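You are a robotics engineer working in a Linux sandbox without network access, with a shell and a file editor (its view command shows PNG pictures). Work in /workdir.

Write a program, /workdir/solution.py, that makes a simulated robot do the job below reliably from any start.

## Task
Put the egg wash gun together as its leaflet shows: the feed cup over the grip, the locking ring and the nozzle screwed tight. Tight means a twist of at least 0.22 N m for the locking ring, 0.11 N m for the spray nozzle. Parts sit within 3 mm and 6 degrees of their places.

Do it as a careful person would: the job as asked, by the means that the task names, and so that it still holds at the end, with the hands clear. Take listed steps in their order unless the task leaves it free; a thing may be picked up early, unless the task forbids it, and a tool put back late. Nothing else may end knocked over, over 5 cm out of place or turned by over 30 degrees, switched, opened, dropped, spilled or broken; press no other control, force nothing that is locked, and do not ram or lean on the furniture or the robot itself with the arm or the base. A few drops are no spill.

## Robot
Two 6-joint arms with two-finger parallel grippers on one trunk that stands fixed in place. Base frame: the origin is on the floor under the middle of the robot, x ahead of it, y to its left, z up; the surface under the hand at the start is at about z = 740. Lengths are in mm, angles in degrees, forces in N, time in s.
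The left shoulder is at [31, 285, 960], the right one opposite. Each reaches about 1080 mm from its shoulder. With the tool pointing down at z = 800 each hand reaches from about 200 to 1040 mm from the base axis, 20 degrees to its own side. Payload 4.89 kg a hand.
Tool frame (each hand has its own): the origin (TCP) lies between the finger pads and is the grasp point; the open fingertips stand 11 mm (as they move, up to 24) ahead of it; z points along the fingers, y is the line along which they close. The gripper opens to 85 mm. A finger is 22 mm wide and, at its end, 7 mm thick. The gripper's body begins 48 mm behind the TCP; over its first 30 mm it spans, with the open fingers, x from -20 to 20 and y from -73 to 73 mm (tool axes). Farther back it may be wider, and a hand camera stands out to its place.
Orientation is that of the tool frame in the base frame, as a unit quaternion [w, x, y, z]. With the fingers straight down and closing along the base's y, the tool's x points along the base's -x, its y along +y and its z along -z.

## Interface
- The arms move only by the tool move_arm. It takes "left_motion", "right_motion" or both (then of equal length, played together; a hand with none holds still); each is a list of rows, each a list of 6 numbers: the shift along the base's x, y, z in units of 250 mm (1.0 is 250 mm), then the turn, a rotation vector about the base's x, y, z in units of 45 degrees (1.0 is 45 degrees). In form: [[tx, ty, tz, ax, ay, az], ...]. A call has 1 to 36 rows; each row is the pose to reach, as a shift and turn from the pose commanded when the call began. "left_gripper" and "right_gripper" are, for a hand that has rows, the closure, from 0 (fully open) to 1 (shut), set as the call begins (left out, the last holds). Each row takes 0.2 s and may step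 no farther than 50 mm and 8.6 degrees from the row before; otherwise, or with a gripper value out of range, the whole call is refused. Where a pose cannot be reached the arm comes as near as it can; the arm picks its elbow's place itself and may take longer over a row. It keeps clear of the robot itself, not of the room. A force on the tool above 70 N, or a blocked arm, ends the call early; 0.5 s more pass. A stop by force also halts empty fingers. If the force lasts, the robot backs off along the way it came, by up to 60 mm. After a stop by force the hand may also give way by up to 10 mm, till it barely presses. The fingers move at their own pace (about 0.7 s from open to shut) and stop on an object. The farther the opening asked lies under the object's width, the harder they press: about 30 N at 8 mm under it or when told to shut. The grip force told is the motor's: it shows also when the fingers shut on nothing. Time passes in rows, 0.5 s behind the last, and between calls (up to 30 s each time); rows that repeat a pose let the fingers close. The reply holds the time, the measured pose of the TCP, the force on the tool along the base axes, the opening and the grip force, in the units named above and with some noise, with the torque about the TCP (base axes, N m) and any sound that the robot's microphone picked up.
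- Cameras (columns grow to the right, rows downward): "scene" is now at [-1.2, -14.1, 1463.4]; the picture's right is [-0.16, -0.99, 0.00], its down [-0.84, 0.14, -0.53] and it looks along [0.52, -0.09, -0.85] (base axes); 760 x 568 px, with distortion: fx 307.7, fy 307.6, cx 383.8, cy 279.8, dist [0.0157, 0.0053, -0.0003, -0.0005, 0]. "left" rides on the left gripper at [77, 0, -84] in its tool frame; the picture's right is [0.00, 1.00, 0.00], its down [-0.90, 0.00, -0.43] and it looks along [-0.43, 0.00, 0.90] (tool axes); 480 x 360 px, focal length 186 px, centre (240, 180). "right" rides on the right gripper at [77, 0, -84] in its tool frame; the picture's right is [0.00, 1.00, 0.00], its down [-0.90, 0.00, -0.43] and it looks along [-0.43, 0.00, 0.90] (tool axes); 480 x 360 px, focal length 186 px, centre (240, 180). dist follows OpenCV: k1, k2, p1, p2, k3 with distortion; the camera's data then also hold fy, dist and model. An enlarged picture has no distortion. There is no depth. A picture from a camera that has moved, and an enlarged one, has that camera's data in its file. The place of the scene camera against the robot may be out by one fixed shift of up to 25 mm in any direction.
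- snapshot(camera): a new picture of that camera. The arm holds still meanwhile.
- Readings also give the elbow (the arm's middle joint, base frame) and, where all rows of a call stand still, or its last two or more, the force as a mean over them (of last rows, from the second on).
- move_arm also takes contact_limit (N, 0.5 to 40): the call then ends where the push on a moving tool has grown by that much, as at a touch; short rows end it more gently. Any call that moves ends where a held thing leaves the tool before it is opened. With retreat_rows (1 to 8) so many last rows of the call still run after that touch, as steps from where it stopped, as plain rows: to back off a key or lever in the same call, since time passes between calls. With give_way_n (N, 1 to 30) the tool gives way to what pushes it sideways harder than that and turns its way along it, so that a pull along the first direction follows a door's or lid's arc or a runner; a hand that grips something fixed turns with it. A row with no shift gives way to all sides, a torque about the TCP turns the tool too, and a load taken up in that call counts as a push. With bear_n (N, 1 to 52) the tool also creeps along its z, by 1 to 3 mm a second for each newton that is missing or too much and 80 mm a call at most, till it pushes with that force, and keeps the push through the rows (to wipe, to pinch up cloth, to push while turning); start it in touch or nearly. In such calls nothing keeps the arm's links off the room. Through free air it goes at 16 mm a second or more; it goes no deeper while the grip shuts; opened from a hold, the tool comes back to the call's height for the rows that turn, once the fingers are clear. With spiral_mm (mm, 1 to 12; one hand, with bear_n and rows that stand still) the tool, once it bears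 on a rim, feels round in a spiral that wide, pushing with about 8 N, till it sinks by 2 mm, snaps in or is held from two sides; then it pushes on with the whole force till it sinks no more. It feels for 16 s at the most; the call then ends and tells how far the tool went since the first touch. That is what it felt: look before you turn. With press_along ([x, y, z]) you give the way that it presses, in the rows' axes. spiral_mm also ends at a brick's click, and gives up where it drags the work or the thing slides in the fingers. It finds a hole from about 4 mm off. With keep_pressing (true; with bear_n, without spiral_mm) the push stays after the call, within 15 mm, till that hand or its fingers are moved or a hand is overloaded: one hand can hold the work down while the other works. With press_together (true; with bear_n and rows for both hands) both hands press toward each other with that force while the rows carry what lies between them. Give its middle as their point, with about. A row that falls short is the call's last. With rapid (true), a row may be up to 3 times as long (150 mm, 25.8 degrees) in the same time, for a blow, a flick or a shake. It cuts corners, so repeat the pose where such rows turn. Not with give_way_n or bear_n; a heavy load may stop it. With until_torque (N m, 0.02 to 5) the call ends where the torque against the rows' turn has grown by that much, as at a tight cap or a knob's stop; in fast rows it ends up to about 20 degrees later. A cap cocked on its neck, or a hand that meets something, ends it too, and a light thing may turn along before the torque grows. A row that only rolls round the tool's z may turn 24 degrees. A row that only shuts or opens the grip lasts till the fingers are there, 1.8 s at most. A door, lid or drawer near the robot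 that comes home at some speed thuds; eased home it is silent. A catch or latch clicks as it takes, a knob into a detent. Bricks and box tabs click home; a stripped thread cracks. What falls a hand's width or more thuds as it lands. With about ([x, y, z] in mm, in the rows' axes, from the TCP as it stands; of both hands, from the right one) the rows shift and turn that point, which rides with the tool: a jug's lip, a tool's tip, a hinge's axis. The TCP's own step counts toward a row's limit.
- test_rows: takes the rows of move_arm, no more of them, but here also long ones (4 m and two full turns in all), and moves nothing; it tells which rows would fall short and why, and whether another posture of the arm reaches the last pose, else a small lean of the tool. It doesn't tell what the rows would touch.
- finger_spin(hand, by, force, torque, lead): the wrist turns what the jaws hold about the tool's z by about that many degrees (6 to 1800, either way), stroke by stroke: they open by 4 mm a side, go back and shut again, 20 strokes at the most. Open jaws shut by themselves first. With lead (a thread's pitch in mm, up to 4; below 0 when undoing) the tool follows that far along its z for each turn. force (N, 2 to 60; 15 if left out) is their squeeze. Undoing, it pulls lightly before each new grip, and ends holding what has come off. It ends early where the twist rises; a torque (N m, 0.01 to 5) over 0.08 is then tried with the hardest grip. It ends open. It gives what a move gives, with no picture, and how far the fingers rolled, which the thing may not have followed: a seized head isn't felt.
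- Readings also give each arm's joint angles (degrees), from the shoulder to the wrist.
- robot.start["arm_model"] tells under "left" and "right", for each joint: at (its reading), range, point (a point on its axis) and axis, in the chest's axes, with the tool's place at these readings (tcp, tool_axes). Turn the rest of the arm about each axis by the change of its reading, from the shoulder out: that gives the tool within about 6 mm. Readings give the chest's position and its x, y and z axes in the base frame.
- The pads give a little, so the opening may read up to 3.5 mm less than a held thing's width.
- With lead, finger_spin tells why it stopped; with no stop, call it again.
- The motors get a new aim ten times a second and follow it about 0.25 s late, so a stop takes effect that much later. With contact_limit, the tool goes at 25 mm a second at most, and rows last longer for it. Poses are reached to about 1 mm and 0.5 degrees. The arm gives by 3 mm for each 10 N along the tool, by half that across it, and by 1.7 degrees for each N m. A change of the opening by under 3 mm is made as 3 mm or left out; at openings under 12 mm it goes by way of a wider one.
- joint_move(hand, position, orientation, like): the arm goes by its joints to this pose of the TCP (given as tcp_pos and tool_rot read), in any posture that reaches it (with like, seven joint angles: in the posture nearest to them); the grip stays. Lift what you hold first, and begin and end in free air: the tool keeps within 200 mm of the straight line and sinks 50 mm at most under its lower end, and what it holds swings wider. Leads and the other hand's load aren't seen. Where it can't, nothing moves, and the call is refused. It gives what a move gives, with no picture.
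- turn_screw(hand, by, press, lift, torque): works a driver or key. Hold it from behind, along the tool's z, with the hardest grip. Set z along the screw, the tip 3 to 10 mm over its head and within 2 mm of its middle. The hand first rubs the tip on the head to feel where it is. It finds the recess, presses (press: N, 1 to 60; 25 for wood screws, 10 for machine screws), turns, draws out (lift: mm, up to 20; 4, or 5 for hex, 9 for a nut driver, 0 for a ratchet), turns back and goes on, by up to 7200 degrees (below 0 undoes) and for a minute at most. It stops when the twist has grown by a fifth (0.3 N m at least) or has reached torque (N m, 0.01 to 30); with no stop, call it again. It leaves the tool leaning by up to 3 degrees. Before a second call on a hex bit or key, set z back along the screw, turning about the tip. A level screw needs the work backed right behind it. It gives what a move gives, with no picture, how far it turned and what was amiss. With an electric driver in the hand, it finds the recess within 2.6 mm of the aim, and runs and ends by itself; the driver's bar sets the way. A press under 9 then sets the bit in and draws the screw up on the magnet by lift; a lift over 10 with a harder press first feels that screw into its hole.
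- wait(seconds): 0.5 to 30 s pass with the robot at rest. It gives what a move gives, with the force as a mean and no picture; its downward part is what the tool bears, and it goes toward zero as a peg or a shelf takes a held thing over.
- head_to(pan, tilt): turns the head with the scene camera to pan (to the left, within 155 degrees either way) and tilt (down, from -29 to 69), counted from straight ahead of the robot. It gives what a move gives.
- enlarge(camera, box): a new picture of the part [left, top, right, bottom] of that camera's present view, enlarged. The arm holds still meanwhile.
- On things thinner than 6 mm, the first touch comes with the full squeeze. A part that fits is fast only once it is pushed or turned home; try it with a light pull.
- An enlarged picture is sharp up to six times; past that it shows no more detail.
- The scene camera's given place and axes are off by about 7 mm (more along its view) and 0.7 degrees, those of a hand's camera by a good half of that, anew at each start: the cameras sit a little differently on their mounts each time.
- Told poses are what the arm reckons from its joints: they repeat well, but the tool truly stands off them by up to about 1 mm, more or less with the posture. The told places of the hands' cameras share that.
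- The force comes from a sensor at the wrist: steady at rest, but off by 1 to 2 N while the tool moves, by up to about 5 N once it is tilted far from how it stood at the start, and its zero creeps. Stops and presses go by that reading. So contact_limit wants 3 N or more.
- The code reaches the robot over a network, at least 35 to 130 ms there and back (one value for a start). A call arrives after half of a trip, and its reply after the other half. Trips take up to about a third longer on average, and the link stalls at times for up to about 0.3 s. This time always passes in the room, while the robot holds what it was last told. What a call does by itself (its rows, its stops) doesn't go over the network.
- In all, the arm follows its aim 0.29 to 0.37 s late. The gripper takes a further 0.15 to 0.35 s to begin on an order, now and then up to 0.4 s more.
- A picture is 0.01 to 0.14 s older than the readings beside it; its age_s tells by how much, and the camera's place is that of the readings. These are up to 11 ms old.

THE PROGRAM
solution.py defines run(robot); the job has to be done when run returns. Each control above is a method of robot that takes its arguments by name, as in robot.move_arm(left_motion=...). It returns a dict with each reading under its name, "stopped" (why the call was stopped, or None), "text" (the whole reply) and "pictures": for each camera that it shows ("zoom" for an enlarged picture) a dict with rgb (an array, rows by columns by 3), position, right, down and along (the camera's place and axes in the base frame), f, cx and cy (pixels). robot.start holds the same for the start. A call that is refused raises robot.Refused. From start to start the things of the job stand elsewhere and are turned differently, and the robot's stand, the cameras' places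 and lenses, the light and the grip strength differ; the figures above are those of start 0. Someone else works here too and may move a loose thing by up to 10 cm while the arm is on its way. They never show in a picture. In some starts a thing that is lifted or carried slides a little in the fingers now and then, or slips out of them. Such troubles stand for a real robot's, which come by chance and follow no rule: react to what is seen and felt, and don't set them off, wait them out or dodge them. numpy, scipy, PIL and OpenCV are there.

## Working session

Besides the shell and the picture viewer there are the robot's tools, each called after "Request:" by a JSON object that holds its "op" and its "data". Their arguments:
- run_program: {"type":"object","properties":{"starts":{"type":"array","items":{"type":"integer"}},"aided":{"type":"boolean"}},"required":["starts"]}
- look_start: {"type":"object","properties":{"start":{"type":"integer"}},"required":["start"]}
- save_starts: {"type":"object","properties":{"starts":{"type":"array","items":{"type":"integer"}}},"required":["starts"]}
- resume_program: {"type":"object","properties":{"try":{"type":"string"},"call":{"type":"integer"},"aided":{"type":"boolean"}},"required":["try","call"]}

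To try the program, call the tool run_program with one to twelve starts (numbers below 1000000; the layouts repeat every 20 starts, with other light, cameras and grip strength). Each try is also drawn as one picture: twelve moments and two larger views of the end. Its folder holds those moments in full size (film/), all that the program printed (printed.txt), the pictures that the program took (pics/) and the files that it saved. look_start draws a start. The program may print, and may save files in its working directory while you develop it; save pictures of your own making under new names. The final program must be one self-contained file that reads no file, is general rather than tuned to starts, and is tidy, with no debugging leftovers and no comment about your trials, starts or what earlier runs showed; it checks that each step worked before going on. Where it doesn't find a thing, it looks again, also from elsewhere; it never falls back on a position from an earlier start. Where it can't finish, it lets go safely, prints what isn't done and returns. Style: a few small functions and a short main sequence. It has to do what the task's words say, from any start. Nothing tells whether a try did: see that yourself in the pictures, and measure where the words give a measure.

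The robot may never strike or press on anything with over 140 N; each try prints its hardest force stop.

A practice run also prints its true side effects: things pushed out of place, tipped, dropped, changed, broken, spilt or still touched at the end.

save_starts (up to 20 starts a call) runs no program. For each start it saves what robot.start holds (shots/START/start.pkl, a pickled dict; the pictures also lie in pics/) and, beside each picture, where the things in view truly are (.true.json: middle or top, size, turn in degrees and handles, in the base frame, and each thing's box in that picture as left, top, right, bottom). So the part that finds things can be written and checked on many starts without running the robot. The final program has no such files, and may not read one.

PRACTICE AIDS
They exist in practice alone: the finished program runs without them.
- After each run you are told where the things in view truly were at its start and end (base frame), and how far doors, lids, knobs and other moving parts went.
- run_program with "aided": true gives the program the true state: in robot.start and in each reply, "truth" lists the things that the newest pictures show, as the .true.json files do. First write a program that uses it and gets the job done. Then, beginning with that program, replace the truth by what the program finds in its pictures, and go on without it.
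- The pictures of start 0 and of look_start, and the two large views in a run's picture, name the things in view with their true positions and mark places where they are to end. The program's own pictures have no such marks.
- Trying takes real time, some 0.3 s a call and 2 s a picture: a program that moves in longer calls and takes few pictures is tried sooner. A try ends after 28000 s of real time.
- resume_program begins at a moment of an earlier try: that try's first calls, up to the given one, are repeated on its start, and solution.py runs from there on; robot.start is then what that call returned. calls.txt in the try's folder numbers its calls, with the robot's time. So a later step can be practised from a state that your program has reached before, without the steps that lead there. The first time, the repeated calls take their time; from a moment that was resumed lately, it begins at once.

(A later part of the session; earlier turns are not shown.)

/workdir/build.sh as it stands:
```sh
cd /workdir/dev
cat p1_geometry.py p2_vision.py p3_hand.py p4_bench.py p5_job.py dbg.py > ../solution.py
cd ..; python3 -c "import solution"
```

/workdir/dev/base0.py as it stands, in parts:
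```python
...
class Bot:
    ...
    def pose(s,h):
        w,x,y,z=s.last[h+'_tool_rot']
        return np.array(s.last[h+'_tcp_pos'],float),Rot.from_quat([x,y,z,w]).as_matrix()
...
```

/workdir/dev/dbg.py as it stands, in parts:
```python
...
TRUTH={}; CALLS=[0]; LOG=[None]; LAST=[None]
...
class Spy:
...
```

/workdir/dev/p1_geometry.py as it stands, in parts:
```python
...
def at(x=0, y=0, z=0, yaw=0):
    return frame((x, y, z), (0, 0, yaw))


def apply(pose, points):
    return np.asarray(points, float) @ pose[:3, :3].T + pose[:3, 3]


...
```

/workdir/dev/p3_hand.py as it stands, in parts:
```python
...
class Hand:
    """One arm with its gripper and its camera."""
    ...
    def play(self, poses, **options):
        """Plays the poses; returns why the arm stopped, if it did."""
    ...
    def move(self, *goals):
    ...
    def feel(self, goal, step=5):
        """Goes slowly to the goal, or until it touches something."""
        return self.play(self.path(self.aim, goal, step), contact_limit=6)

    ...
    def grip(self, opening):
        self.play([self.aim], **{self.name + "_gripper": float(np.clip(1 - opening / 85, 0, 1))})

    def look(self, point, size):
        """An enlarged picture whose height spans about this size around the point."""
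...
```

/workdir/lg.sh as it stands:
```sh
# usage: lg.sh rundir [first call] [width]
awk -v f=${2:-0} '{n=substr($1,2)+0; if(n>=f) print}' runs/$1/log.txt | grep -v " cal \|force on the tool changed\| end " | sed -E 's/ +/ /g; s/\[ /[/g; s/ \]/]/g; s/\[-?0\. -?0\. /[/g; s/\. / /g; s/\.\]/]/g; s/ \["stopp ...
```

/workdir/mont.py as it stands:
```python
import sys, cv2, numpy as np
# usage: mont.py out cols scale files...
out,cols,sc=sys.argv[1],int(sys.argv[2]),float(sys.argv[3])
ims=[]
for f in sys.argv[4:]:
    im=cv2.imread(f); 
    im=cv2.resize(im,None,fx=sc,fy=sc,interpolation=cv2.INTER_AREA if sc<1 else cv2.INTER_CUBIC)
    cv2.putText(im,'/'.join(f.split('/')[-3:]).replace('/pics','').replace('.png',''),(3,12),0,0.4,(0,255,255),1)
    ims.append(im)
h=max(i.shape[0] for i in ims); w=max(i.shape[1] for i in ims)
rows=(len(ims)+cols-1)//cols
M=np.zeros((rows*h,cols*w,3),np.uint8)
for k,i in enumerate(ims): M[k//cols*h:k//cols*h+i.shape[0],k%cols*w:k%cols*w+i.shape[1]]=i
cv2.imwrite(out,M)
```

```bash
cd /workdir/dev; cat p5_job.py; cat dbg.py; cat lg.sh; cat build.sh
```

```text
# ---------------------------------------------------------------- planning

Grasp = namedtuple("Grasp", "tool width")  # the tool's pose in the part's frame, and the width between the fingers
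Move = namedtuple("Move", "merit hand grasp goal")


def grasps(part, pose):
    """The ways to hold a part that stands or lies at this pose so that it can go onto the gun."""
    tip = fingertips(part.width)
    if tilt_of(pose) < 45:
        yaws = {CUP: [0], BARREL: range(30, 360, 60)}.get(part, range(0, 360, 15))
        return [Grasp(tool_at((part.hold[0], 0, part.hold[1] + tip), yaw), part.width) for yaw in yaws]
    return [Grasp(at(z=14) @ pitched(180 - lean) @ at(z=8 - tip, yaw=yaw), part.width)
            for lean in (60, 75, 90) for yaw in (0, 180)]


def end_grasps(part, pose):
    """The ways to hold a lying part by its two ends."""
    length = top_of(part.shape)
    return [Grasp(at(z=length / 2, yaw=lean) @ pitched(90) @ at(z=8 - fingertips(length), yaw=yaw), length)
            for lean in (0, 20, -20) for yaw in (90, -90) if tilt_of(pose) > 45]


def merit(hand, tool, opening, cloud, close=None):
    """How good a pose is for the hand, or -inf; the points in close may come very near."""
    if not hand.reaches(tool) or not hand.reaches(at(z=100) @ tool):
        return -np.inf
    room = min(25, hand.gap(tool, opening, cloud), np.inf if close is None else 4 * hand.gap(tool, opening, close))
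    return room - abs(hand.roll(tool)) / 30 + hand.side * tool[1, 3] / 100 if room > 3 else -np.inf


def best_move(bench, part, pose, ways, goals):
    """The hand, grasp and goal that leave most room, or None."""
    others, around = bench.cloud(part), bench.cloud(part, GUN)
    gun = apply(bench.places[GUN], bulk_of(bench.shape_of(GUN)))
    moves = []
    for hand in bench.hands:
        picks = [(merit(hand, pose @ way.tool, way.width + 20, others), way) for way in ways]
        for first, way in sorted(picks, key=lambda pick: -pick[0])[:6]:
            moves += [Move(first + merit(hand, goal @ way.tool, way.width + 14, around, gun), hand, way, goal)
                      for goal in goals if first > -np.inf]
    return max((move for move in moves if move.merit > -np.inf), key=lambda move: move.merit, default=None)


def move_to_gun(bench, part, pose):
    goals = [bench.places[GUN] @ at(z=part.loose, yaw=yaw) for yaw in range(0, 360, part.period)]
    return best_move(bench, part, pose, grasps(part, pose), goals)


def better_places(bench, part, pose):
    """Poses on a free spot of the table from which the part can be taken to the gun."""
    rest = (lying if tilt_of(pose) > 45 else standing)(part)[0]
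    middle, spot = apply(rest, middle_of(part.shape)), bench.free_spot(part)
    poses = [at(*spot, TABLE, yaw) @ at(*-middle[:2]) @ rest for yaw in range(0, 360, 30)]
    return [pose for pose in poses if move_to_gun(bench, part, pose)]


# ---------------------------------------------------------------- handling

def pick(bench, part, move):
    hand, (tool, width), pose = move.hand, move.grasp, bench.places[part]
    note("pick", part, move.merit, hand.name, "tilt %.0f roll %.0f" % (180 - tilt_of(pose @ tool), hand.roll(pose @ tool)), "camera z %.1f" % (pose @ tool)[2, 0], "put roll %.0f" % hand.roll(move.goal @ tool))  # dev
    hand.grip(width + 20)
    bench.go(hand, at(z=75) @ pose @ tool)
    view = hand.look(apply(pose, middle_of(part.shape)), size_of(part.shape) + 25)
    score, pose = fit(view, part.shape, pose, 3, 3 * (part.period > 15 or tilt_of(pose) > 45), bench.known(part) + view.hand)
    note("hover", part, score, pose, truth(part)); shot("hover", view, part.shape, pose); keep("hover", part, view, pose)  # dev
    if score < SEEN:
        raise Failed(f"the {part.name} was no longer there")
    bench.handled.add(part)
    hand.move(at(z=75) @ pose @ tool)
    if hand.feel(pose @ tool):
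        raise Failed(f"the fingers met something on their way to the {part.name}")
    hand.grip(width - (4 if part is SPRING else 9))
    note("gripped", hand.opening, LAST[0][hand.name + "_grip_force"], (hand.pose - hand.aim)[:3, 3])  # dev
    if abs(hand.opening - width + 0.5) > 2.5:
        raise Failed(f"the fingers did not close on the {part.name}")
    hand.load, hand.held, hand.width, hand.taken = part, inv(hand.pose) @ pose, hand.opening, bench.places.pop(part)
    hand.held[1, 3] = inv(tool)[1, 3]
    hand.move(at(z=60) @ hand.aim)


def check_load(hand):
    """Makes sure that the part is in the fingers, and measures how it has slid."""
    part, shape = hand.load, hand.load.shape
    if hand.opening < hand.width - 2.5:
        raise Failed(f"the {part.name} slipped out of the fingers")
    view = hand.look(apply(hand.pose @ hand.held, middle_of(shape)), size_of(shape) + 25)
    hidden = view.hand[:1]
    pose = refine(view, shape, view.tool @ hand.held, (2, 1, 2, 0, 3, 0), hidden, view.tool)
    note("load", part, match(view, shape, view.tool @ hand.held, hidden), match(view, shape, pose, hidden), hand.opening, (inv(view.tool) @ pose - hand.held)[:3, 3], "%.1f" % turn_of(inv(view.tool) @ pose @ inv(hand.held))[1], "exp", view.tool @ hand.held, truth(part)); shot("load", view, shape, pose, hidden); keep("load", part, view, view.tool @ hand.held)  # dev


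def release(hand):
    hand.grip(hand.opening + 15)
    hand.load = None
    hand.move(at(z=70) @ hand.aim)


def set_down(bench, hand, pose):
    part = hand.load
    bench.go(hand, at(z=30) @ pose @ inv(hand.held))
    hand.feel(at(z=-1) @ pose @ inv(hand.held), 3)
    bench.places[part] = pose
    release(hand)


def measure_gun(bench, hand, cover=()):
    """Measures where the gun stands now; cover lists (shape, pose) that may hide some of it."""
    gun, shape = bench.places[GUN], bench.model_of(GUN)
    view = hand.look(apply(gun, (10, 0, top_of(shape) - 25)), 120)
    score, gun = fit(view, shape, gun, 8, 9, [*cover, *view.hand])
    note("gun", score, gun, truth(GUN)); shot("gun", view, shape, gun, [*cover, *view.hand]); keep("gun", GUN, view, gun)  # dev
    if score < SEEN - 0.05:
        raise Failed("the gun was no longer there")
    bench.places[GUN] = gun
    return view


def put_on(bench, part, move):
    hand, yaw = move.hand, yaw_of(inv(bench.places[GUN]) @ move.goal)

    def tool(height):
        return bench.places[GUN] @ at(z=height, yaw=yaw) @ inv(hand.held)

    def excess():
        return (hand.pose @ hand.held)[2, 3] - TABLE - part.loose

    top = top_of(bench.shape_of(GUN))
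    above = tool(top + 35)
    bench.go(hand, hand.rolled(above[:3, 3], roll=hand.roll(above)) @ at(-25, 40))
    measure_gun(bench, hand)
    bench.go(hand, tool(top + 35))
    check_load(hand)
    hand.move(tool(top + 35), tool(top + 4))
    for _ in range(3):
        stopped = hand.feel(tool(part.loose - (0 if part is SPRING else 4)))
        note("down", bool(stopped), excess(), truth(part))  # dev
        if excess() < 2:
            break
        hand.play([hand.aim], bear_n=8, spiral_mm=3, press_along=[0, 0, -1])
        hand.aim = hand.pose
        note("spiral", excess(), LAST[0][hand.name + "_ft_force"], hand.pose @ hand.held, truth(part))  # dev
        if excess() < 2:
            break
    check_load(hand)
    release(hand)


def height_on_gun(bench, hand, part, height):
    """How high the part sits on the gun."""
    bench.go(hand, hand.rolled(apply(bench.places[GUN], (0, 0, height + top_of(part.shape) + 70))) @ at(-25))
    view = measure_gun(bench, hand, [(part.shape, bench.places[GUN] @ at(z=height))])
    gun = bench.places[GUN]
    hidden = view.hand + ([(BODY, gun)] if part in (PISTON, SPRING, BARREL) else [])
    pose = search(view, part.shape, [gun @ at(z=height + 8)], grid(16, 0.5, [(0, 0, 1)]), 0.8, hidden)
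    pose = refine(view, part.shape, pose, (0.3, 0.3, 2, 0, 0, 2 * (part.period > 15)), hidden)
    note("sits", part, match(view, part.shape, pose, hidden), pose[2, 3] - TABLE, pose, truth(part)); shot("sits", view, part.shape, pose, hidden)  # dev
    return pose[2, 3] - TABLE


def screw(bench, hand, part):
    point = apply(bench.places[GUN], (0, 0, part.loose + part.hold[1] + fingertips(part.width)))
    hand.grip(part.width + 14)
    bench.go(hand, at(z=70) @ hand.rolled(point))
    hand.feel(hand.rolled(point))
    for _ in range(3):
        reply = hand.read(bench.robot.finger_spin(hand=hand.name, by=1200, force=25, torque=0.7 * part.twist, lead=part.pitch))
        hand.aim = hand.pose
        note("spin", hand.pose, hand.opening, hand.roll(hand.pose))  # dev
        if reply["stopped"]:
            break
    hand.move(hand.rolled(hand.aim[:3, 3], roll=0))
    rest = hand.twist
    hand.grip(part.width - 9)
    for _ in range(30):
        hand.move(hand.aim @ at(yaw=2))
        note("twist", hand.twist - rest, yaw_of(hand.pose), LAST[0][hand.name + "_ft_force"])  # dev
        if hand.twist - rest > 1.35 * part.twist:
            break
    release(hand)


def mount(bench, part):
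    if part not in bench.places:
        bench.find(part)
    pose = bench.places[part]
    if not move_to_gun(bench, part, pose):
        move = best_move(bench, part, pose, grasps(part, pose) + end_grasps(part, pose), better_places(bench, part, pose))
        if not move:
            raise Failed(f"no hand can take the {part.name}")
        pick(bench, part, move)
        set_down(bench, move.hand, move.goal)
        bench.find(part)
    move = move_to_gun(bench, part, bench.places[part])
    pick(bench, part, move)
    put_on(bench, part, move)
    height_on_gun(bench, move.hand, part, part.loose if part.twist else part.seat)
    if part.twist:
        screw(bench, move.hand, part)
        height_on_gun(bench, move.hand, part, part.seat)
    bench.built[part] = part.seat


def run(robot):
    robot = Spy(robot)  # dev
    bench = Bench(robot)
    try:
        bench.survey()
        for part in PARTS:
            mount(bench, part)
    except Failed as error:
        print("Not done:", error)
    for hand in bench.hands:
        bench.park(hand)
    for t in (GUN,) + PARTS: note("end", t, truth(t))  # dev


# ---------------------------------------------------------------- DEV ONLY
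import pickle, time, os
np.set_printoptions(precision=2, suppress=True, linewidth=200)
def draw(v,shape,T,others=(),sc=1,im=None,col=(255,255,0)):
    if im is None: im=cv2.resize(np.ascontiguousarray(v.rgb[...,::-1]),None,fx=sc,fy=sc,interpolation=cv2.INTER_CUBIC)
    p,_=outline(shape,T,v.eye,max(.6,4/v.scale(T[:3,3])),others)
    for u in (v.pixels(apply(T,p))+.5)*sc-.5:
        if abs(u).max()<1e4: cv2.circle(im,(int(u[0]*8),int(u[1]*8)),5,col,-1,cv2.LINE_AA,3)
    return im
def fmt(T): return '%s %s'%(T[:3,3],turn_of(T))
TRUTH={}; CALLS=[0]; LOG=[None]; LAST=[None]
def note(*a):
    def f(x):
        if isinstance(x,np.ndarray) and x.shape==(4,4): return fmt(x)
        if isinstance(x,(float,np.floating)): return '%.2f'%x
        if isinstance(x,Thing): return x.name
        return str(x)
    s='#%d '%CALLS[0]+' '.join(map(f,a))
    if LOG[0]: LOG[0].write(s+'\n'); LOG[0].flush()
    else: print(s)
def shot(tag,v,shape,T,others=()):
    if LOG[0]:
        cv2.imwrite('o%03d_%s.jpg'%(CALLS[0],tag.replace(' ','_')),draw(v,shape,T,others))
NAMES=dict(zip([p.name for p in PARTS]+['gun'],['gun piston','piston spring','pump barrel','locking ring','feed cup','swirl valve','spray nozzle','spray gun body']))
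def true_pose(T,name):
    t=T[NAMES.get(name,name)]; x,y,z=t['centre']
    if name=='gun': return at(x,y,TABLE,t['yaw'])@at(-60)
    if name=='leaflet': return at(x,y,TABLE,t['yaw']+90)@at(-96)@pitched(30)
    if 'cup' in name: return at(x,y,t['foot_top_z'][0],t['yaw'])@at(-44.7)
    if t['tilt']==90: return at(x,y,z,t['yaw'])@pitched(90)@at(z=-18)
    return at(x,y,t['foot_top_z'][0],t['yaw'])
def truth(thing):
    n=NAMES.get(thing.name,thing.name)
    return 'T:%s t%s'%(fmt(true_pose(TRUTH,thing.name)),TRUTH[n]['tilt']) if n in TRUTH else ''
class Spy:
    def __init__(s,robot):
        s.r=robot; s.start=robot.start; s.Refused=robot.Refused; s.see(robot.start); LOG[0]=open('log.txt','w')
    def see(s,r):
        for t in r.get('truth') or []:
            if t['name']!='leaflet' or abs(t['centre'][1])<400: TRUTH[t['name']]=t
        return r
    def __getattr__(s,n):
        def f(**k):
            r=s.see(getattr(s.r,n)(**k)); CALLS[0]+=1; LAST[0]=r
            extra=[l for l in r['text'].split('\n') if not l.startswith(('left','right','time','chest','head'))]
            if n not in('enlarge','snapshot') and (extra or r['stopped']): note('   ',n,r['stopped'],extra)
            return r
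        return f
def keep(tag,thing,v,pose):
    if LOG[0]:
        d=dict(v.__dict__,image=None,hand=[(tuple(map(tuple,s)),p) for s,p in v.hand])
        pickle.dump((tag,thing.name,d,pose,dict(TRUTH)),open('k%03d_%s.pkl'%(CALLS[0],tag),'wb'))cat: lg.sh: No such file or directory
cat: build.sh: No such file or directory
```

```bash
cd /workdir; ls; cat lg.sh; cat build.sh; ls runs | tail -20; ls runs/019_start61; 
```

```text
build.sh
dev
dev_old
lg.sh
m.png
mont.py
pics
runs
shots
solution.py
start0
# usage: lg.sh rundir [first call] [width]
awk -v f=${2:-0} '{n=substr($1,2)+0; if(n>=f) print}' runs/$1/log.txt | grep -v " cal \|force on the tool changed\| end " | sed -E 's/ +/ /g; s/\[ /[/g; s/ \]/]/g; s/\[-?0\. -?0\. /[/g; s/\. / /g; s/\.\]/]/g; s/ \["stopped.*//; s/([1-9][0-9]*\.[0-9])[0-9]/\1/g' | sed -E 's/ 740\]/]/g' | cut -c1-${3:-170}
cd /workdir/dev
cat p1_geometry.py p2_vision.py p3_hand.py p4_bench.py p5_job.py dbg.py > ../solution.py
cd ..; python3 -c "import solution"
014_start20
014_start21
015_start40
015_start41
015_start42
015_start43
015_start44
015_start45
015_start46
015_start47
015_start48
015_start49
016_start60
016_start61
017_start62
018_start76
019_start60
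019_start61
019_start68
019_start71
calls.txt
film
film.png
k007_confirm.pkl
k011_confirm.pkl
k089_confirm.pkl
k091_confirm.pkl
k093_confirm.pkl
k095_confirm.pkl
k099_confirm.pkl
k102_confirm.pkl
k104_confirm.pkl
k106_confirm.pkl
k109_confirm.pkl
k115_hover.pkl
k121_gun.pkl
k123_load.pkl
k126_load.pkl
k130_gun.pkl
k136_hover.pkl
k142_gun.pkl
k144_load.pkl
k147_load.pkl
k151_gun.pkl
k154_hover.pkl
log.txt
o007_confirm_leaflet.jpg
o011_confirm_gun.jpg
o089_confirm_locking_ring.jpg
o091_confirm_spring.jpg
o093_confirm_pump_barrel.jpg
o095_confirm_piston.jpg
o099_confirm_feed_cup.jpg
o102_confirm_swirl_valve.jpg
o104_confirm_spray_nozzle.jpg
o106_confirm_spray_nozzle.jpg
o109_confirm_spray_nozzle.jpg
o115_hover.jpg
o121_gun.jpg
o123_load.jpg
o126_load.jpg
o130_gun.jpg
o130_sits.jpg
o136_hover.jpg
o142_gun.jpg
o144_load.jpg
o147_load.jpg
o151_gun.jpg
o151_sits.jpg
o154_hover.jpg
pics
printed.txt
solution.py
```

```bash
cd /workdir; for s in 60 61 68 71; do echo == $s; sh lg.sh 019_start$s 145 220 | head -30; done; tail -12 runs/019_start61/calls.txt | cut -c1-300
```

```text
== 60
#145 load spring 0.62 0.61 14.9 [0.22 -0.21 -0.5] -0.5 exp [477.7 33.5 893.6] [-0.18 0.3 40.8] T:[476 32 893] [-125] t0
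#147 down False -0.20 T:[477 33 829] [-125] t0
#148 load spring 0.57 0.56 14.9 [0.14 -0.21 -0.37] -0.4 exp [477.8 33.5 828.7] [-0.18 0.3 40.8] T:[477 33 829] [-125] t0
#152 gun 0.58 [476.8 32.9] [-34.9] T:[475.8 32.4] [-35] t0
#152 sits spring 0.67 68.1 [477.0 32.6 808.1] [-34.9] T:[476 32 811] [-126] t0
#152 pick pump barrel 46.6 right tilt 0 roll -13 camera z -0.0 put roll 20
#155 hover pump barrel 0.62 [380.9 -40.1] [51.0] T:[380 -41] [-70] t0
#158 gripped 18.1 26.6 [0.64 -0.03 -0.06]
#159 move_arm stopped in row 5 (right hand): the held thing left the tool; the commanded pose is now the measured one ['stopped in row 5 (right hand): the held thing left the tool; the commanded pose is now the measured 
#161 off [0.9 0.26] 5
== 61
#146 down False 0.00 T:[462 -62 829] [30] t0
#147 load spring 0.59 0.59 14.8 [-1.0 -0.14 1.4] -0.1 exp [462.1 -61.2 829.8] [-0.01 0.06 24.7] T:[462 -62 829] [30] t0
#151 gun 0.56 [462.6 -61.4] [10.4] T:[461.9 -61.4] [10] t0
#151 sits spring 0.71 70.6 [462.7 -61.3 810.6] [10.4] T:[462 -62 811] [41] t0
#151 pick pump barrel 48.3 left tilt 0 roll 9 camera z -0.0 put roll 18
#154 hover pump barrel 0.66 [563.8 165.5] [25.8] T:[564 165] [26] t0
#157 gripped 17.9 34.3 [0.2 -0.45 -0.46]
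#158 move_arm stopped in row 4 (left hand): the held thing left the tool; the commanded pose is now the measured one ['stopped in row 4 (left hand): the held thing left the tool; the commanded pose is now the measured on
== 68
#146 down False -0.10 T:[546 -71 829] [137] t1
#147 load spring 0.57 0.59 14.3 [-1.0 -0.05 1.2] 0.5 exp [544.9 -72.1 829.4] [-0.12 0.36 -44.9] T:[546 -71 829] [137] t1
#151 gun 0.55 [545.1 -71.9] [59.6] T:[545.1 -70.4] [59] t0
#151 sits spring 0.65 71.7 [545.2 -72.1 811.7] [59.6] T:[546 -71 811] [138] t0
#151 pick pump barrel 49.9 left tilt 0 roll -24 camera z -0.0 put roll 4
#156 hover pump barrel 0.74 [455.8 157.0] [-11.3] T:[455 157] [168] t0
#157 off [0.91 0.12] 4
#159 gripped 18.0 29.9 [0.34 -0.42 -0.06]
#161 off [1.0 0.16] 14
#162 gun 0.58 [545.5 -71.1] [59.5] T:[545.1 -70.4] [59] t0
#164 load pump barrel 0.53 0.55 18.0 [1 -0.17 -0.49] 0.2 exp [545.3 -71.3 895.3] [-0.01 0.39 -0.29] T:[545 -71 894] [179] t1
#166 down True 14.4 T:[546 -71 831] [179] t0
#167 move_arm stopped in row 3 (left hand): it sank and bears again, or is held from two sides; the commanded pose is now the measured one ['the left tool went since the first touch: [-0.9, 0.5, -14.3]', 'stopped in row 
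#167 spiral -0.30 [0.7, -0.5, 0.8] [545.6 -71.1 816.2] [-0.72 -0.04 -0.47] T:[545 -70 817] [179] t1
#168 load pump barrel 0.57 0.61 18.0 [0.05 -0.24 0.94] 0.1 exp [545.3 -71.5 816.9] [-0.69 0.11 -0.46] T:[545 -70 817] [179] t0
#172 gun 0.59 [545.4 -71.2] [59.9] T:[545.1 -70.4] [59] t0
#172 sits pump barrel 0.74 75.4 [545.5 -71.2 815.4] [59.4] T:[545 -71 817] [179] t0
#172 pick locking ring 51.5 left tilt 0 roll 3 camera z -0.0 put roll 4
#175 hover locking ring 0.78 [694.8 247.4] [0] T:[695 248] [-74] t0
#178 gripped 49.3 34.5 [0.2 -0.61 0.11]
#181 gun 0.60 [545.4 -71.1] [59.7] T:[545.1 -70.4] [59] t0
#183 load locking ring 0.53 0.62 49.3 [-0.06 -0.26 0.07] -1.5 exp [545.5 -71.4 924.4] [0.02 -0 -30.2] T:[545 -71 923] [-105] t0
#185 down True -0.00 T:[545 -71 826] [-105] t0
#186 load locking ring 0.46 0.57 49.3 [0.52 -0.26 0.95] 0.5 exp [545.5 -71.3 826.4] [0.01 0.03 -30.3] T:[545 -71 826] [-105] t0
#190 gun 0.55 [545.4 -70.9] [59.8] T:[545.1 -70.4] [59] t0
#190 sits locking ring 0.68 85.4 [545.4 -71.1 825.4] [59.8] T:[545 -71 826] [-105] t0
#194 finger_spin None ['fingers rolled: 1050.0', 'strokes: 7']
#194 spin [545.2 -71.2 848.2] [179.8 -6.3 -0.18] 73.3 -149.8
#195 finger_spin the twist at the wrist rose to the torque asked for ['fingers rolled: 28.0', 'strokes: 2', 'stopped: the twist at the wrist rose to the torque asked for']
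#195 spin [545.1 -71.6 848.8] [-33.6 176.6 0] 73.7 55.8
== 71
#145 gun 0.53 [547.7 148.9] [177.4] T:[547.9 147.9] [178] t0
#145 sits spring 0.63 71.0 [547.7 148.7 811.0] [177.4] T:[548 148 811] [155] t0
#145 pick pump barrel 53.6 left tilt 0 roll -15 camera z -0.0 put roll -17
#148 hover pump barrel 0.65 [474.0 318.1] [20.9] T:[474 318] [80] t0
#151 gripped 17.9 24.6 [-0.27 -0.32 0.24]
#152 move_arm stopped in row 5 (left hand): the held thing left the tool; the commanded pose is now the measured one ['stopped in row 5 (left hand): the held thing left the tool; the commanded pose is now the measured on
#153 move_arm None ['heard: thud, thud']
149 293.7 s move_arm
150 295.6 s move_arm
151 295.6 s enlarge
152 298.2 s move_arm
153 301.7 s move_arm
154 301.8 s enlarge
155 303.5 s move_arm
156 307.8 s move_arm
157 309.7 s move_arm
158 310.8 s move_arm
159 315.9 s move_arm
160 317.2 s move_arm
```

View /workdir/runs/019_start61/o154_hover.jpg

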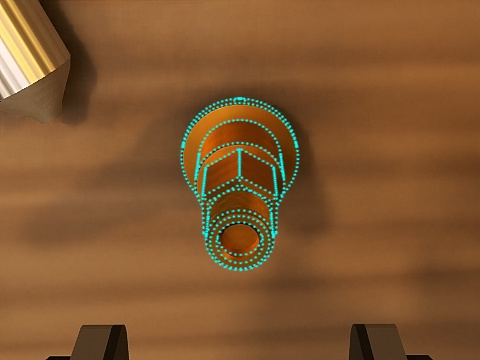

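View /workdir/runs/019_start61/film.png

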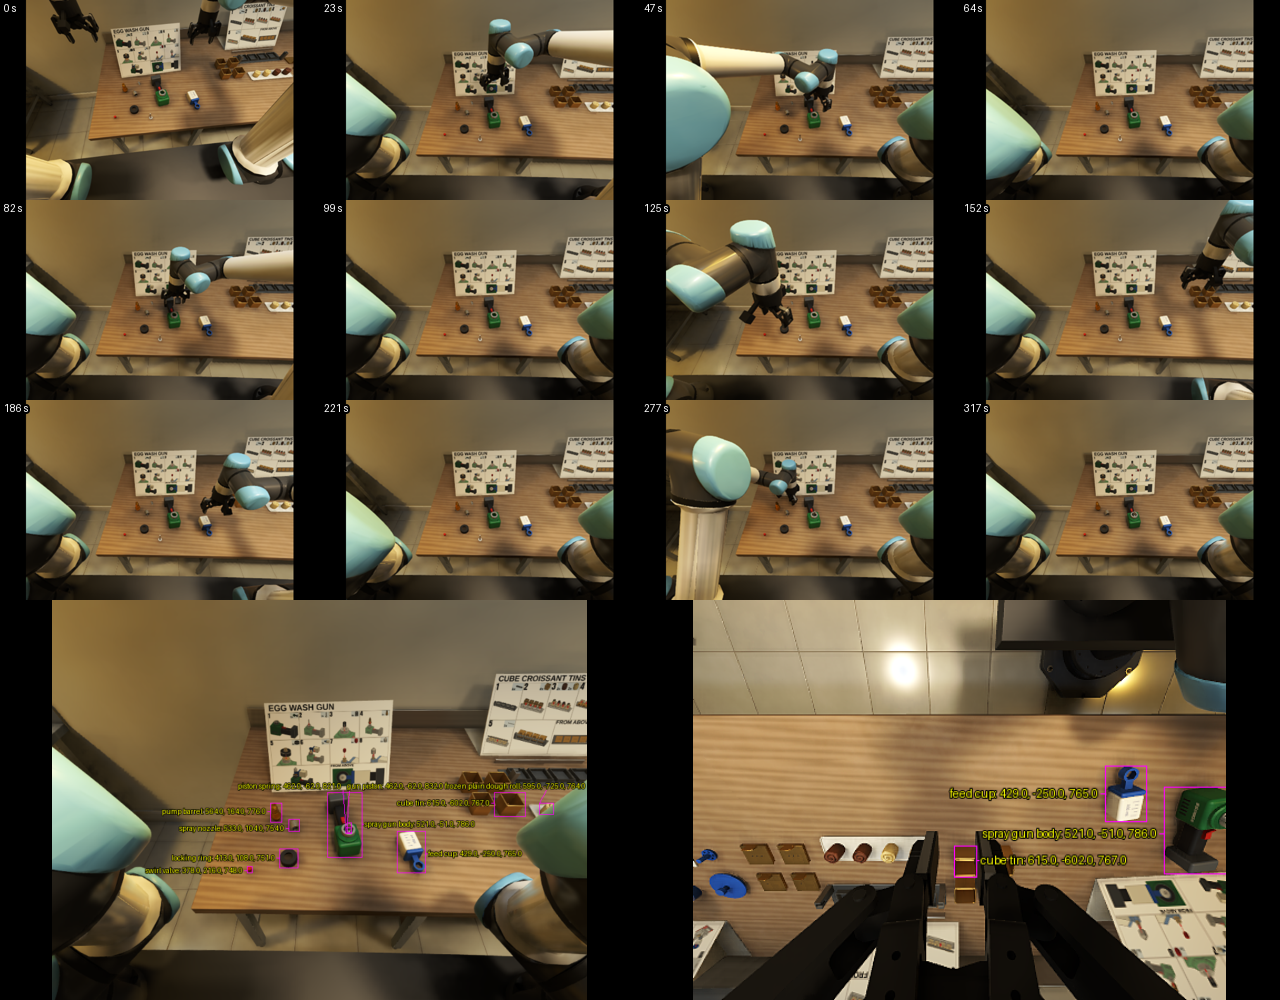

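```bash
cd /workdir; for s in 60 61 71; do grep -n "left the tool" runs/019_start$s/log.txt; cat runs/019_start$s/printed.txt; done; grep -rn "left the tool" runs/0*/log.txt runs/0*/printed.txt | cut -c1-150; grep -n "gripped" runs/01[6-9]*/log.txt
```

```text
75:#159     move_arm stopped in row 5 (right hand): the held thing left the tool; the commanded pose is now the measured one ['stopped in row 5 (right hand): the held thing left the tool; the commanded pose is now the measured one']
Not done: stopped in row 5 (right hand): the held thing left the tool; the commanded pose is now the measured one
64:#158     move_arm stopped in row 4 (left hand): the held thing left the tool; the commanded pose is now the measured one ['stopped in row 4 (left hand): the held thing left the tool; the commanded pose is now the measured one']
Not done: stopped in row 4 (left hand): the held thing left the tool; the commanded pose is now the measured one
68:#152     move_arm stopped in row 5 (left hand): the held thing left the tool; the commanded pose is now the measured one ['stopped in row 5 (left hand): the held thing left the tool; the commanded pose is now the measured one']
Not done: stopped in row 5 (left hand): the held thing left the tool; the commanded pose is now the measured one
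runs/019_start60/log.txt:75:#159     move_arm stopped in row 5 (right hand): the held thing left the tool; the commanded pose is now the measured one 
runs/019_start61/log.txt:64:#158     move_arm stopped in row 4 (left hand): the held thing left the tool; the commanded pose is now the measured one [
runs/019_start71/log.txt:68:#152     move_arm stopped in row 5 (left hand): the held thing left the tool; the commanded pose is now the measured one [
runs/019_start60/printed.txt:1:Not done: stopped in row 5 (right hand): the held thing left the tool; the commanded pose is now the measured one
runs/019_start61/printed.txt:1:Not done: stopped in row 4 (left hand): the held thing left the tool; the commanded pose is now the measured one
runs/019_start71/printed.txt:1:Not done: stopped in row 5 (left hand): the held thing left the tool; the commanded pose is now the measured one
runs/016_start60/log.txt:68:#237 gripped 8.10 28.50 [365.1 196.2 796.8] [   0.18 -179.89    0.18] aim [364.88 196.77 796.29] [  0. 180.   0.]
runs/016_start60/log.txt:83:#297 gripped 14.90 16.20 [ 545.5 -281.1  771.2] [  0.18 179.77  -0.36] aim [ 545.96 -280.66  771.18] [  0. 180.   0.]
runs/016_start60/log.txt:95:#317 gripped 18.10 26.90 [380.8 -40.  806.1] [-32.19 176.98   0.  ] aim [380.96 -40.27 806.06] [-32.63 177.02   0.  ]
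runs/019_start60/log.txt:53:#120 gripped 8.10 28.40 [ 0.45 -0.29 -0.69]
runs/019_start60/log.txt:65:#140 gripped 14.90 15.60 [ 0.35 -0.37  0.02]
runs/019_start60/log.txt:74:#158 gripped 18.10 26.60 [ 0.64 -0.03 -0.06]
runs/019_start61/log.txt:44:#118 gripped 8.10 43.00 [-0.14 -0.27  0.31]
runs/019_start61/log.txt:54:#139 gripped 14.80 23.50 [-0.01 -0.01  0.22]
runs/019_start61/log.txt:63:#157 gripped 17.90 34.30 [ 0.2  -0.45 -0.46]
runs/019_start68/log.txt:42:#118 gripped 7.90 35.80 [-0.   -0.19 -0.09]
runs/019_start68/log.txt:52:#139 gripped 14.30 21.40 [0.1  0.07 0.32]
runs/019_start68/log.txt:62:#159 gripped 18.00 29.90 [ 0.34 -0.42 -0.06]
runs/019_start68/log.txt:75:#178 gripped 49.30 34.50 [ 0.2  -0.61  0.11]
runs/019_start71/log.txt:42:#114 gripped 8.10 31.40 [-0.08 -0.37  0.51]
runs/019_start71/log.txt:57:#133 gripped 14.50 14.10 [0. 0. 0.]
runs/019_start71/log.txt:67:#151 gripped 17.90 24.60 [-0.27 -0.32  0.24]
```

```bash
cd /workdir; cat > dev/y1.py <<'EOF'

def run(robot):
    robot = Spy(robot)
    h = Hand(robot, "left")
    def tr(): 
        t=TRUTH.get('pump barrel'); return t and (t['centre'], t['tilt'], t['yaw'])
    v=h.look(apply(h.pose,(0,0,20)),120); cv2.imwrite('a0.jpg', v.rgb[...,::-1])
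    print(h.pose[:3,3], h.opening, tr())
    for i in range(6):
        s=h.play([at(z=5)@h.aim, at(z=10)@h.aim])
        r=LAST[0]
        v=h.look(apply(h.pose,(0,0,20)),120); cv2.imwrite('a%d.jpg'%(i+1), v.rgb[...,::-1])
        print(s, h.pose[:3,3], h.opening, r['left_grip_force'], r['left_ft_force'], tr())
EOF
cd dev; cat p1_geometry.py p2_vision.py p3_hand.py p4_bench.py p5_job.py dbg.py y1.py > ../solution.py
```

```text
(no output)
```

Request:
{"op": "resume_program", "data": {"try": "019_start61", "call": 157, "aided": true}}

```text
start 61: the program ran to its end; ended at 319 s after 13 calls; force stops 0; side effects: gun barrel is still touched; picture: runs/020_start61/film.png
truly, at the start (base frame, mm): spray gun body middle [521.0, -51.0, 786.0], turned 10.0 degrees; gun piston middle [354.0, 16.0, 766.0], turned -113.0 degrees; piston spring middle [613.0, 77.0, 750.0], turned 24.0 degrees; pump barrel middle [564.0, 165.0, 776.0], turned 26.0 degrees; feed cup middle [429.0, -250.0, 765.0], turned 10.0 degrees; swirl valve middle [378.0, 216.0, 748.0], turned -27.0 degrees; locking ring middle [413.0, 108.0, 751.0], turned -115.0 degrees; spray nozzle middle [533.0, 104.0, 754.0], turned 22.0 degrees; cube tin middle [615.0, -510.0, 767.0], turned -90.0 degrees; cube tin middle [715.0, -510.0, 767.0], turned -90.0 degrees; leaflet middle [788.0, -9.0, 873.0], turned -86.0 degrees; cube tin middle [615.0, -602.0, 767.0], turned -90.0 degrees; cube tin middle [715.0, -602.0, 767.0], turned -90.0 degrees
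truly, at the end (base frame, mm): spray gun body middle [521.0, -51.0, 786.0], turned 10.0 degrees; gun piston middle [462.0, -62.0, 832.0], turned -103.0 degrees; piston spring middle [462.0, -62.0, 821.0], turned 41.0 degrees; pump barrel middle [564.0, 165.0, 826.0], turned 26.0 degrees; feed cup middle [429.0, -250.0, 765.0], turned 10.0 degrees; swirl valve middle [378.0, 216.0, 748.0], turned -27.0 degrees; locking ring middle [413.0, 108.0, 751.0], turned -115.0 degrees; spray nozzle middle [533.0, 104.0, 754.0], turned 22.0 degrees; leaflet middle [788.0, -9.0, 873.0], turned -86.0 degrees; frozen plain dough roll middle [595.0, -725.0, 764.0], turned -90.0 degrees; cube tin middle [615.0, -602.0, 767.0], turned -90.0 degrees
[563.9 165.1 805.7] 17.9 ([564.0, 165.0, 776.0], 0, 26.0)
None [563.7 164.9 816.4] 17.9 34.2 [-0.9, -1.2, 0.9] ([563.0, 165.0, 776.0], 0, 26.0)
None [563.3 165.1 826. ] 17.9 34.3 [-0.5, -0.4, -1.1] ([563.0, 165.0, 786.0], 0, 26.0)
None [563.2 165.1 835.9] 17.9 34.1 [-0.6, -0.8, -1.5] ([563.0, 165.0, 796.0], 0, 26.0)
None [563.2 165.1 845.9] 17.9 34.0 [-0.5, -0.5, -1.6] ([563.0, 165.0, 806.0], 0, 26.0)
None [563.9 165.1 855.6] 17.9 34.2 [-0.5, -1.2, -1.4] ([564.0, 165.0, 815.0], 0, 26.0)
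None [563.8 165.1 866.4] 17.9 34.4 [0.3, -1.2, -1.9] ([564.0, 165.0, 826.0], 0, 26.0)
```

```bash
cd /workdir; python3 mont.py m.png 4 0.8 runs/020_start61/a0.jpg runs/020_start61/a1.jpg runs/020_start61/a2.jpg runs/020_start61/a6.jpg; tail -15 runs/020_start61/calls.txt
```

```text
156 307.8 s move_arm
157 309.7 s move_arm
158 309.7 s enlarge
159 311.2 s move_arm
160 311.3 s enlarge
161 312.8 s move_arm
162 312.9 s enlarge
163 314.4 s move_arm
164 314.5 s enlarge
165 315.9 s move_arm
166 316.0 s enlarge
167 317.5 s move_arm
168 317.6 s enlarge
169 319.1 s move_arm
170 319.2 s enlarge
```

View /workdir/m.png

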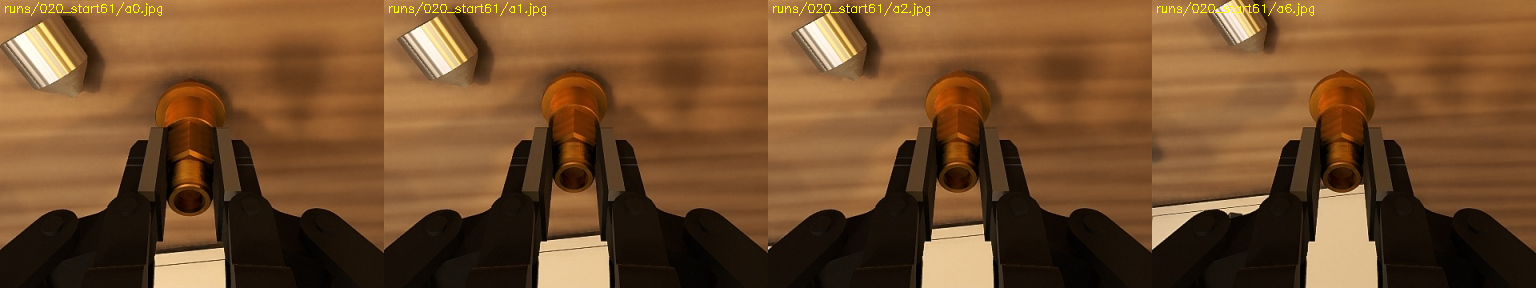

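```bash
cd /workdir; cat > dev/y1.py <<'EOF'

def run(robot):
    robot = Spy(robot)
    h = Hand(robot, "left")
    def tr(): 
        h.look(apply(h.pose,(0,0,20)),120)
        t=TRUTH.get('pump barrel'); return t and (t['centre'], t['tilt'], t['yaw'], round(h.pose[2,3]-t['centre'][2],1))
    base=h.aim
    robot.wait(seconds=3)
    for k in range(8):
        out=[]
        for i in range(2):
            s=h.play([at(z=3)@h.aim, at(z=6)@h.aim])
            r=LAST[0]
            out.append((s, h.opening, r['left_grip_force'], tr()))
        print(k,out)
        h.feel(base,3)
        h.grip(38)
        h.move(base)
        h.grip(9)
EOF
cd dev; cat p1_geometry.py p2_vision.py p3_hand.py p4_bench.py p5_job.py dbg.py y1.py > ../solution.py
```

```text
(no output)
```

Request:
{"op": "resume_program", "data": {"try": "019_start61", "call": 157, "aided": true}}

```text
start 61: the program ran to its end; ended at 387 s after 60 calls; force stops 0; side effects: gun barrel is still touched; picture: runs/021_start61/film.png
truly, at the start (base frame, mm): spray gun body middle [521.0, -51.0, 786.0], turned 10.0 degrees; gun piston middle [354.0, 16.0, 766.0], turned -113.0 degrees; piston spring middle [613.0, 77.0, 750.0], turned 24.0 degrees; pump barrel middle [564.0, 165.0, 776.0], turned 26.0 degrees; feed cup middle [429.0, -250.0, 765.0], turned 10.0 degrees; swirl valve middle [378.0, 216.0, 748.0], turned -27.0 degrees; locking ring middle [413.0, 108.0, 751.0], turned -115.0 degrees; spray nozzle middle [533.0, 104.0, 754.0], turned 22.0 degrees; cube tin middle [615.0, -510.0, 767.0], turned -90.0 degrees; cube tin middle [715.0, -510.0, 767.0], turned -90.0 degrees; leaflet middle [788.0, -9.0, 873.0], turned -86.0 degrees; cube tin middle [615.0, -602.0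, 767.0], turned -90.0 degrees; cube tin middle [715.0, -602.0, 767.0], turned -90.0 degrees
truly, at the end (base frame, mm): spray gun body middle [521.0, -51.0, 786.0], turned 10.0 degrees; gun piston middle [462.0, -62.0, 832.0], turned -103.0 degrees; piston spring middle [462.0, -62.0, 821.0], turned 41.0 degrees; pump barrel middle [566.0, 165.0, 776.0], turned 26.0 degrees; feed cup middle [429.0, -250.0, 765.0], turned 10.0 degrees; swirl valve middle [378.0, 216.0, 748.0], turned -27.0 degrees; locking ring middle [413.0, 108.0, 751.0], turned -115.0 degrees; spray nozzle middle [533.0, 104.0, 754.0], turned 22.0 degrees; leaflet middle [788.0, -9.0, 873.0], turned -86.0 degrees; frozen plain dough roll middle [595.0, -725.0, 764.0], turned -90.0 degrees; cube tin middle [615.0, -602.0, 767.0], turned -90.0 degrees
0 [(None, 17.9, 34.4, ([563.0, 165.0, 783.0], 0, 26.0, np.float64(29.3))), (None, 17.9, 34.4, ([563.0, 165.0, 788.0], 0, 26.0, np.float64(29.7)))]
1 [(None, 17.9, 35.9, ([564.0, 166.0, 782.0], 0, 26.0, np.float64(29.8))), (None, 17.9, 35.6, ([563.0, 166.0, 788.0], 0, 26.0, np.float64(30.2)))]
2 [(None, 17.9, 35.6, ([564.0, 165.0, 782.0], 0, 26.0, np.float64(29.2))), (None, 17.9, 35.7, ([564.0, 165.0, 788.0], 0, 26.0, np.float64(29.7)))]
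3 [(None, 17.9, 35.7, ([565.0, 165.0, 782.0], 1, 26.0, np.float64(29.4))), (None, 17.9, 36.0, ([566.0, 164.0, 776.0], 0, 26.0, np.float64(42.6)))]
4 [(None, 17.9, 35.6, ([565.0, 165.0, 782.0], 0, 26.0, np.float64(29.6))), (None, 17.9, 36.1, ([565.0, 165.0, 788.0], 0, 26.0, np.float64(29.5)))]
5 [(None, 17.9, 35.8, ([566.0, 165.0, 782.0], 0, 26.0, np.float64(29.4))), (None, 17.9, 36.0, ([566.0, 165.0, 788.0], 0, 26.0, np.float64(29.6)))]
6 [(None, 17.9, 35.3, ([566.0, 165.0, 782.0], 0, 26.0, np.float64(29.2))), (None, 17.9, 35.8, ([566.0, 165.0, 789.0], 0, 26.0, np.float64(28.9)))]
7 [(None, 17.9, 35.5, ([566.0, 165.0, 782.0], 0, 26.0, np.float64(29.2))), (None, 17.9, 35.4, ([566.0, 165.0, 789.0], 0, 26.0, np.float64(28.8)))]
```

```bash
cd /workdir; cat > dev/y1.py <<'EOF'

def run(robot):
    robot = Spy(robot)
    h = Hand(robot, "left")
    def tr(): 
        r=robot.snapshot(camera='left')
        t=TRUTH.get('pump barrel'); return int(round(h.pose[2,3]-t['centre'][2]))
    base=h.aim
    for name,dz,w in (('hex',0,9),('hex shut',0,0),('neck',-19,15)):
        out=[]
        for k in range(10):
            h.grip(42)
            h.move(at(z=dz)@base)
            h.grip(w)
            s=h.play([at(z=6)@h.aim, at(z=12)@h.aim]+[at(z=12)@h.aim]*3)
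            out.append((tr(),round(LAST[0]['left_grip_force']),round(LAST[0]['time']),s))
            h.feel(at(z=dz)@base,3)
        print(name,out)
EOF
cd dev; cat p1_geometry.py p2_vision.py p3_hand.py p4_bench.py p5_job.py dbg.py y1.py > ../solution.py
```

```text
(no output)
```

Request:
{"op": "resume_program", "data": {"try": "019_start61", "call": 157, "aided": true}}

```text
start 61: the program crashed; ended at 316 s after 4 calls; force stops 0; side effects: gun barrel is still touched; picture: runs/022_start61/film.png
truly, at the start (base frame, mm): spray gun body middle [521.0, -51.0, 786.0], turned 10.0 degrees; gun piston middle [354.0, 16.0, 766.0], turned -113.0 degrees; piston spring middle [613.0, 77.0, 750.0], turned 24.0 degrees; pump barrel middle [564.0, 165.0, 776.0], turned 26.0 degrees; feed cup middle [429.0, -250.0, 765.0], turned 10.0 degrees; swirl valve middle [378.0, 216.0, 748.0], turned -27.0 degrees; locking ring middle [413.0, 108.0, 751.0], turned -115.0 degrees; spray nozzle middle [533.0, 104.0, 754.0], turned 22.0 degrees; cube tin middle [615.0, -510.0, 767.0], turned -90.0 degrees; cube tin middle [715.0, -510.0, 767.0], turned -90.0 degrees; leaflet middle [788.0, -9.0, 873.0], turned -86.0 degrees; cube tin middle [615.0, -602.0, 767.0], turned -90.0 degrees; cube tin middle [715.0, -602.0, 767.0], turned -90.0 degrees
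truly, at the end (base frame, mm): spray gun body middle [521.0, -51.0, 786.0], turned 10.0 degrees; gun piston middle [462.0, -62.0, 832.0], turned -103.0 degrees; piston spring middle [462.0, -62.0, 821.0], turned 41.0 degrees; pump barrel middle [563.0, 165.0, 789.0], turned 26.0 degrees; feed cup middle [429.0, -250.0, 765.0], turned 10.0 degrees; swirl valve middle [378.0, 216.0, 748.0], turned -27.0 degrees; locking ring middle [413.0, 108.0, 751.0], turned -115.0 degrees; spray nozzle middle [533.0, 104.0, 754.0], turned 22.0 degrees; leaflet middle [788.0, -9.0, 873.0], turned -86.0 degrees; frozen plain dough roll middle [595.0, -725.0, 764.0], turned -90.0 degrees; cube tin middle [615.0, -602.0, 767.0], turned -90.0 degrees
Traceback (most recent call last):
  File "solution.py", line 1042, in run
    out.append((tr(),round(LAST[0]['left_grip_force']),round(LAST[0]['time']),s))
                           ~~~~~~~^^^^^^^^^^^^^^^^^^^
KeyError: 'left_grip_force'
```

```bash
cd /workdir; sed -i "s/out.append((tr(),round(LAST\[0\]\['left_grip_force'\]),round(LAST\[0\]\['time'\]),s))/r=LAST[0]; out.append((tr(),round(r['left_grip_force']),round(r['time']))+((s,) if s else ()))/" dev/y1.py
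cd dev; cat p1_geometry.py p2_vision.py p3_hand.py p4_bench.py p5_job.py dbg.py y1.py > ../solution.py
```

```text
(no output)
```

Request:
{"op": "resume_program", "data": {"try": "019_start61", "call": 157, "aided": true}}

```text
start 61: the program ran to its end; ended at 557 s after 155 calls; force stops 0; side effects: gun barrel is still touched; picture: runs/023_start61/film.png
truly, at the start (base frame, mm): spray gun body middle [521.0, -51.0, 786.0], turned 10.0 degrees; gun piston middle [354.0, 16.0, 766.0], turned -113.0 degrees; piston spring middle [613.0, 77.0, 750.0], turned 24.0 degrees; pump barrel middle [564.0, 165.0, 776.0], turned 26.0 degrees; feed cup middle [429.0, -250.0, 765.0], turned 10.0 degrees; swirl valve middle [378.0, 216.0, 748.0], turned -27.0 degrees; locking ring middle [413.0, 108.0, 751.0], turned -115.0 degrees; spray nozzle middle [533.0, 104.0, 754.0], turned 22.0 degrees; cube tin middle [615.0, -510.0, 767.0], turned -90.0 degrees; cube tin middle [715.0, -510.0, 767.0], turned -90.0 degrees; leaflet middle [788.0, -9.0, 873.0], turned -86.0 degrees; cube tin middle [615.0, -602.0, 767.0], turned -90.0 degrees; cube tin middle [715.0, -602.0, 767.0], turned -90.0 degrees
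truly, at the end (base frame, mm): spray gun body middle [521.0, -51.0, 786.0], turned 10.0 degrees; gun piston middle [462.0, -62.0, 832.0], turned -103.0 degrees; piston spring middle [462.0, -62.0, 821.0], turned 41.0 degrees; pump barrel middle [566.0, 165.0, 776.0], turned 26.0 degrees; feed cup middle [429.0, -250.0, 765.0], turned 10.0 degrees; swirl valve middle [378.0, 216.0, 748.0], turned -27.0 degrees; locking ring middle [413.0, 108.0, 751.0], turned -115.0 degrees; spray nozzle middle [533.0, 104.0, 754.0], turned 22.0 degrees; leaflet middle [788.0, -9.0, 873.0], turned -86.0 degrees; frozen plain dough roll middle [595.0, -725.0, 764.0], turned -90.0 degrees; cube tin middle [615.0, -602.0, 767.0], turned -90.0 degrees
hex [(29, 35, 316), (29, 36, 324), (29, 36, 332), (30, 36, 340), (29, 35, 348), (30, 36, 356), (29, 35, 365), (30, 36, 373), (30, 36, 381), (29, 36, 389)]
hex shut [(30, 43, 397), (29, 43, 405), (29, 43, 413), (29, 43, 421), (28, 42, 430), (30, 43, 438), (29, 42, 447), (30, 43, 454), (30, 43, 462), (29, 43, 472)]
neck [(10, 38, 481), (10, 34, 489), (10, 42, 498), (10, 34, 506), (10, 42, 514), (10, 35, 522), (10, 42, 531), (10, 34, 538), (10, 42, 547), (10, 34, 555)]
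```

```bash
cd /workdir; cat > dev/y1.py <<'EOF'

def run(robot):
    robot = Spy(robot)
    h = Hand(robot, "left")
    def tr(): 
        r=robot.snapshot(camera='left')
        t=TRUTH.get('pump barrel'); return int(round(h.pose[2,3]-t['centre'][2]))
    base=h.aim
    for name,dz,w in (('neck',-19,15),('hex shut',0,0),('hex',0,9)):
        out=[]
        for k in range(8):
            h.grip(42)
            h.move(at(z=dz)@base)
            h.grip(w)
            s=h.play([at(z=30)@h.aim, at(z=60)@h.aim, at(z=60)@h.aim])
            r=LAST[0]; out.append((tr(),round(r['left_grip_force']),round(r['time']))+((s,) if s else ()))
            if s:
                print(name,out); return
            h.move(at(z=dz+15)@base)
            h.feel(at(z=dz)@base,3)
        print(name,out)
EOF
cd dev; cat p1_geometry.py p2_vision.py p3_hand.py p4_bench.py p5_job.py dbg.py y1.py > ../solution.py
```

```text
(no output)
```

Request:
{"op": "resume_program", "data": {"try": "019_start61", "call": 157, "aided": true}}

```text
start 61: the program ran to its end; ended at 407 s after 61 calls; force stops 0; side effects: none; picture: runs/024_start61/film.png
truly, at the start (base frame, mm): spray gun body middle [521.0, -51.0, 786.0], turned 10.0 degrees; gun piston middle [354.0, 16.0, 766.0], turned -113.0 degrees; piston spring middle [613.0, 77.0, 750.0], turned 24.0 degrees; pump barrel middle [564.0, 165.0, 776.0], turned 26.0 degrees; feed cup middle [429.0, -250.0, 765.0], turned 10.0 degrees; swirl valve middle [378.0, 216.0, 748.0], turned -27.0 degrees; locking ring middle [413.0, 108.0, 751.0], turned -115.0 degrees; spray nozzle middle [533.0, 104.0, 754.0], turned 22.0 degrees; cube tin middle [615.0, -510.0, 767.0], turned -90.0 degrees; cube tin middle [715.0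, -510.0, 767.0], turned -90.0 degrees; leaflet middle [788.0, -9.0, 873.0], turned -86.0 degrees; cube tin middle [615.0, -602.0, 767.0], turned -90.0 degrees; cube tin middle [715.0, -602.0, 767.0], turned -90.0 degrees
truly, at the end (base frame, mm): spray gun body middle [521.0, -51.0, 786.0], turned 10.0 degrees; gun piston middle [462.0, -62.0, 832.0], turned -103.0 degrees; piston spring middle [462.0, -62.0, 821.0], turned 41.0 degrees; pump barrel middle [506.0, 216.0, 754.0], turned 54.0 degrees; feed cup middle [429.0, -250.0, 765.0], turned 10.0 degrees; swirl valve middle [378.0, 216.0, 748.0], turned -27.0 degrees; locking ring middle [413.0, 108.0, 751.0], turned -115.0 degrees; spray nozzle middle [533.0, 104.0, 754.0], turned 22.0 degrees; leaflet middle [788.0, -9.0, 873.0], turned -86.0 degrees; frozen plain dough roll middle [595.0, -725.0, 764.0], turned -90.0 degrees; cube tin middle [615.0, -602.0, 767.0], turned -90.0 degrees
neck [(11, 37, 317), (11, 34, 326), (10, 42, 336), (11, 42, 346), (10, 35, 357), (11, 42, 367), (11, 35, 376), (11, 43, 386)]
hex shut [(28, 43, 398), (110, 35, 406, 'stopped in row 5 (left hand): the held thing left the tool; the commanded pose is now the measured one')]
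```

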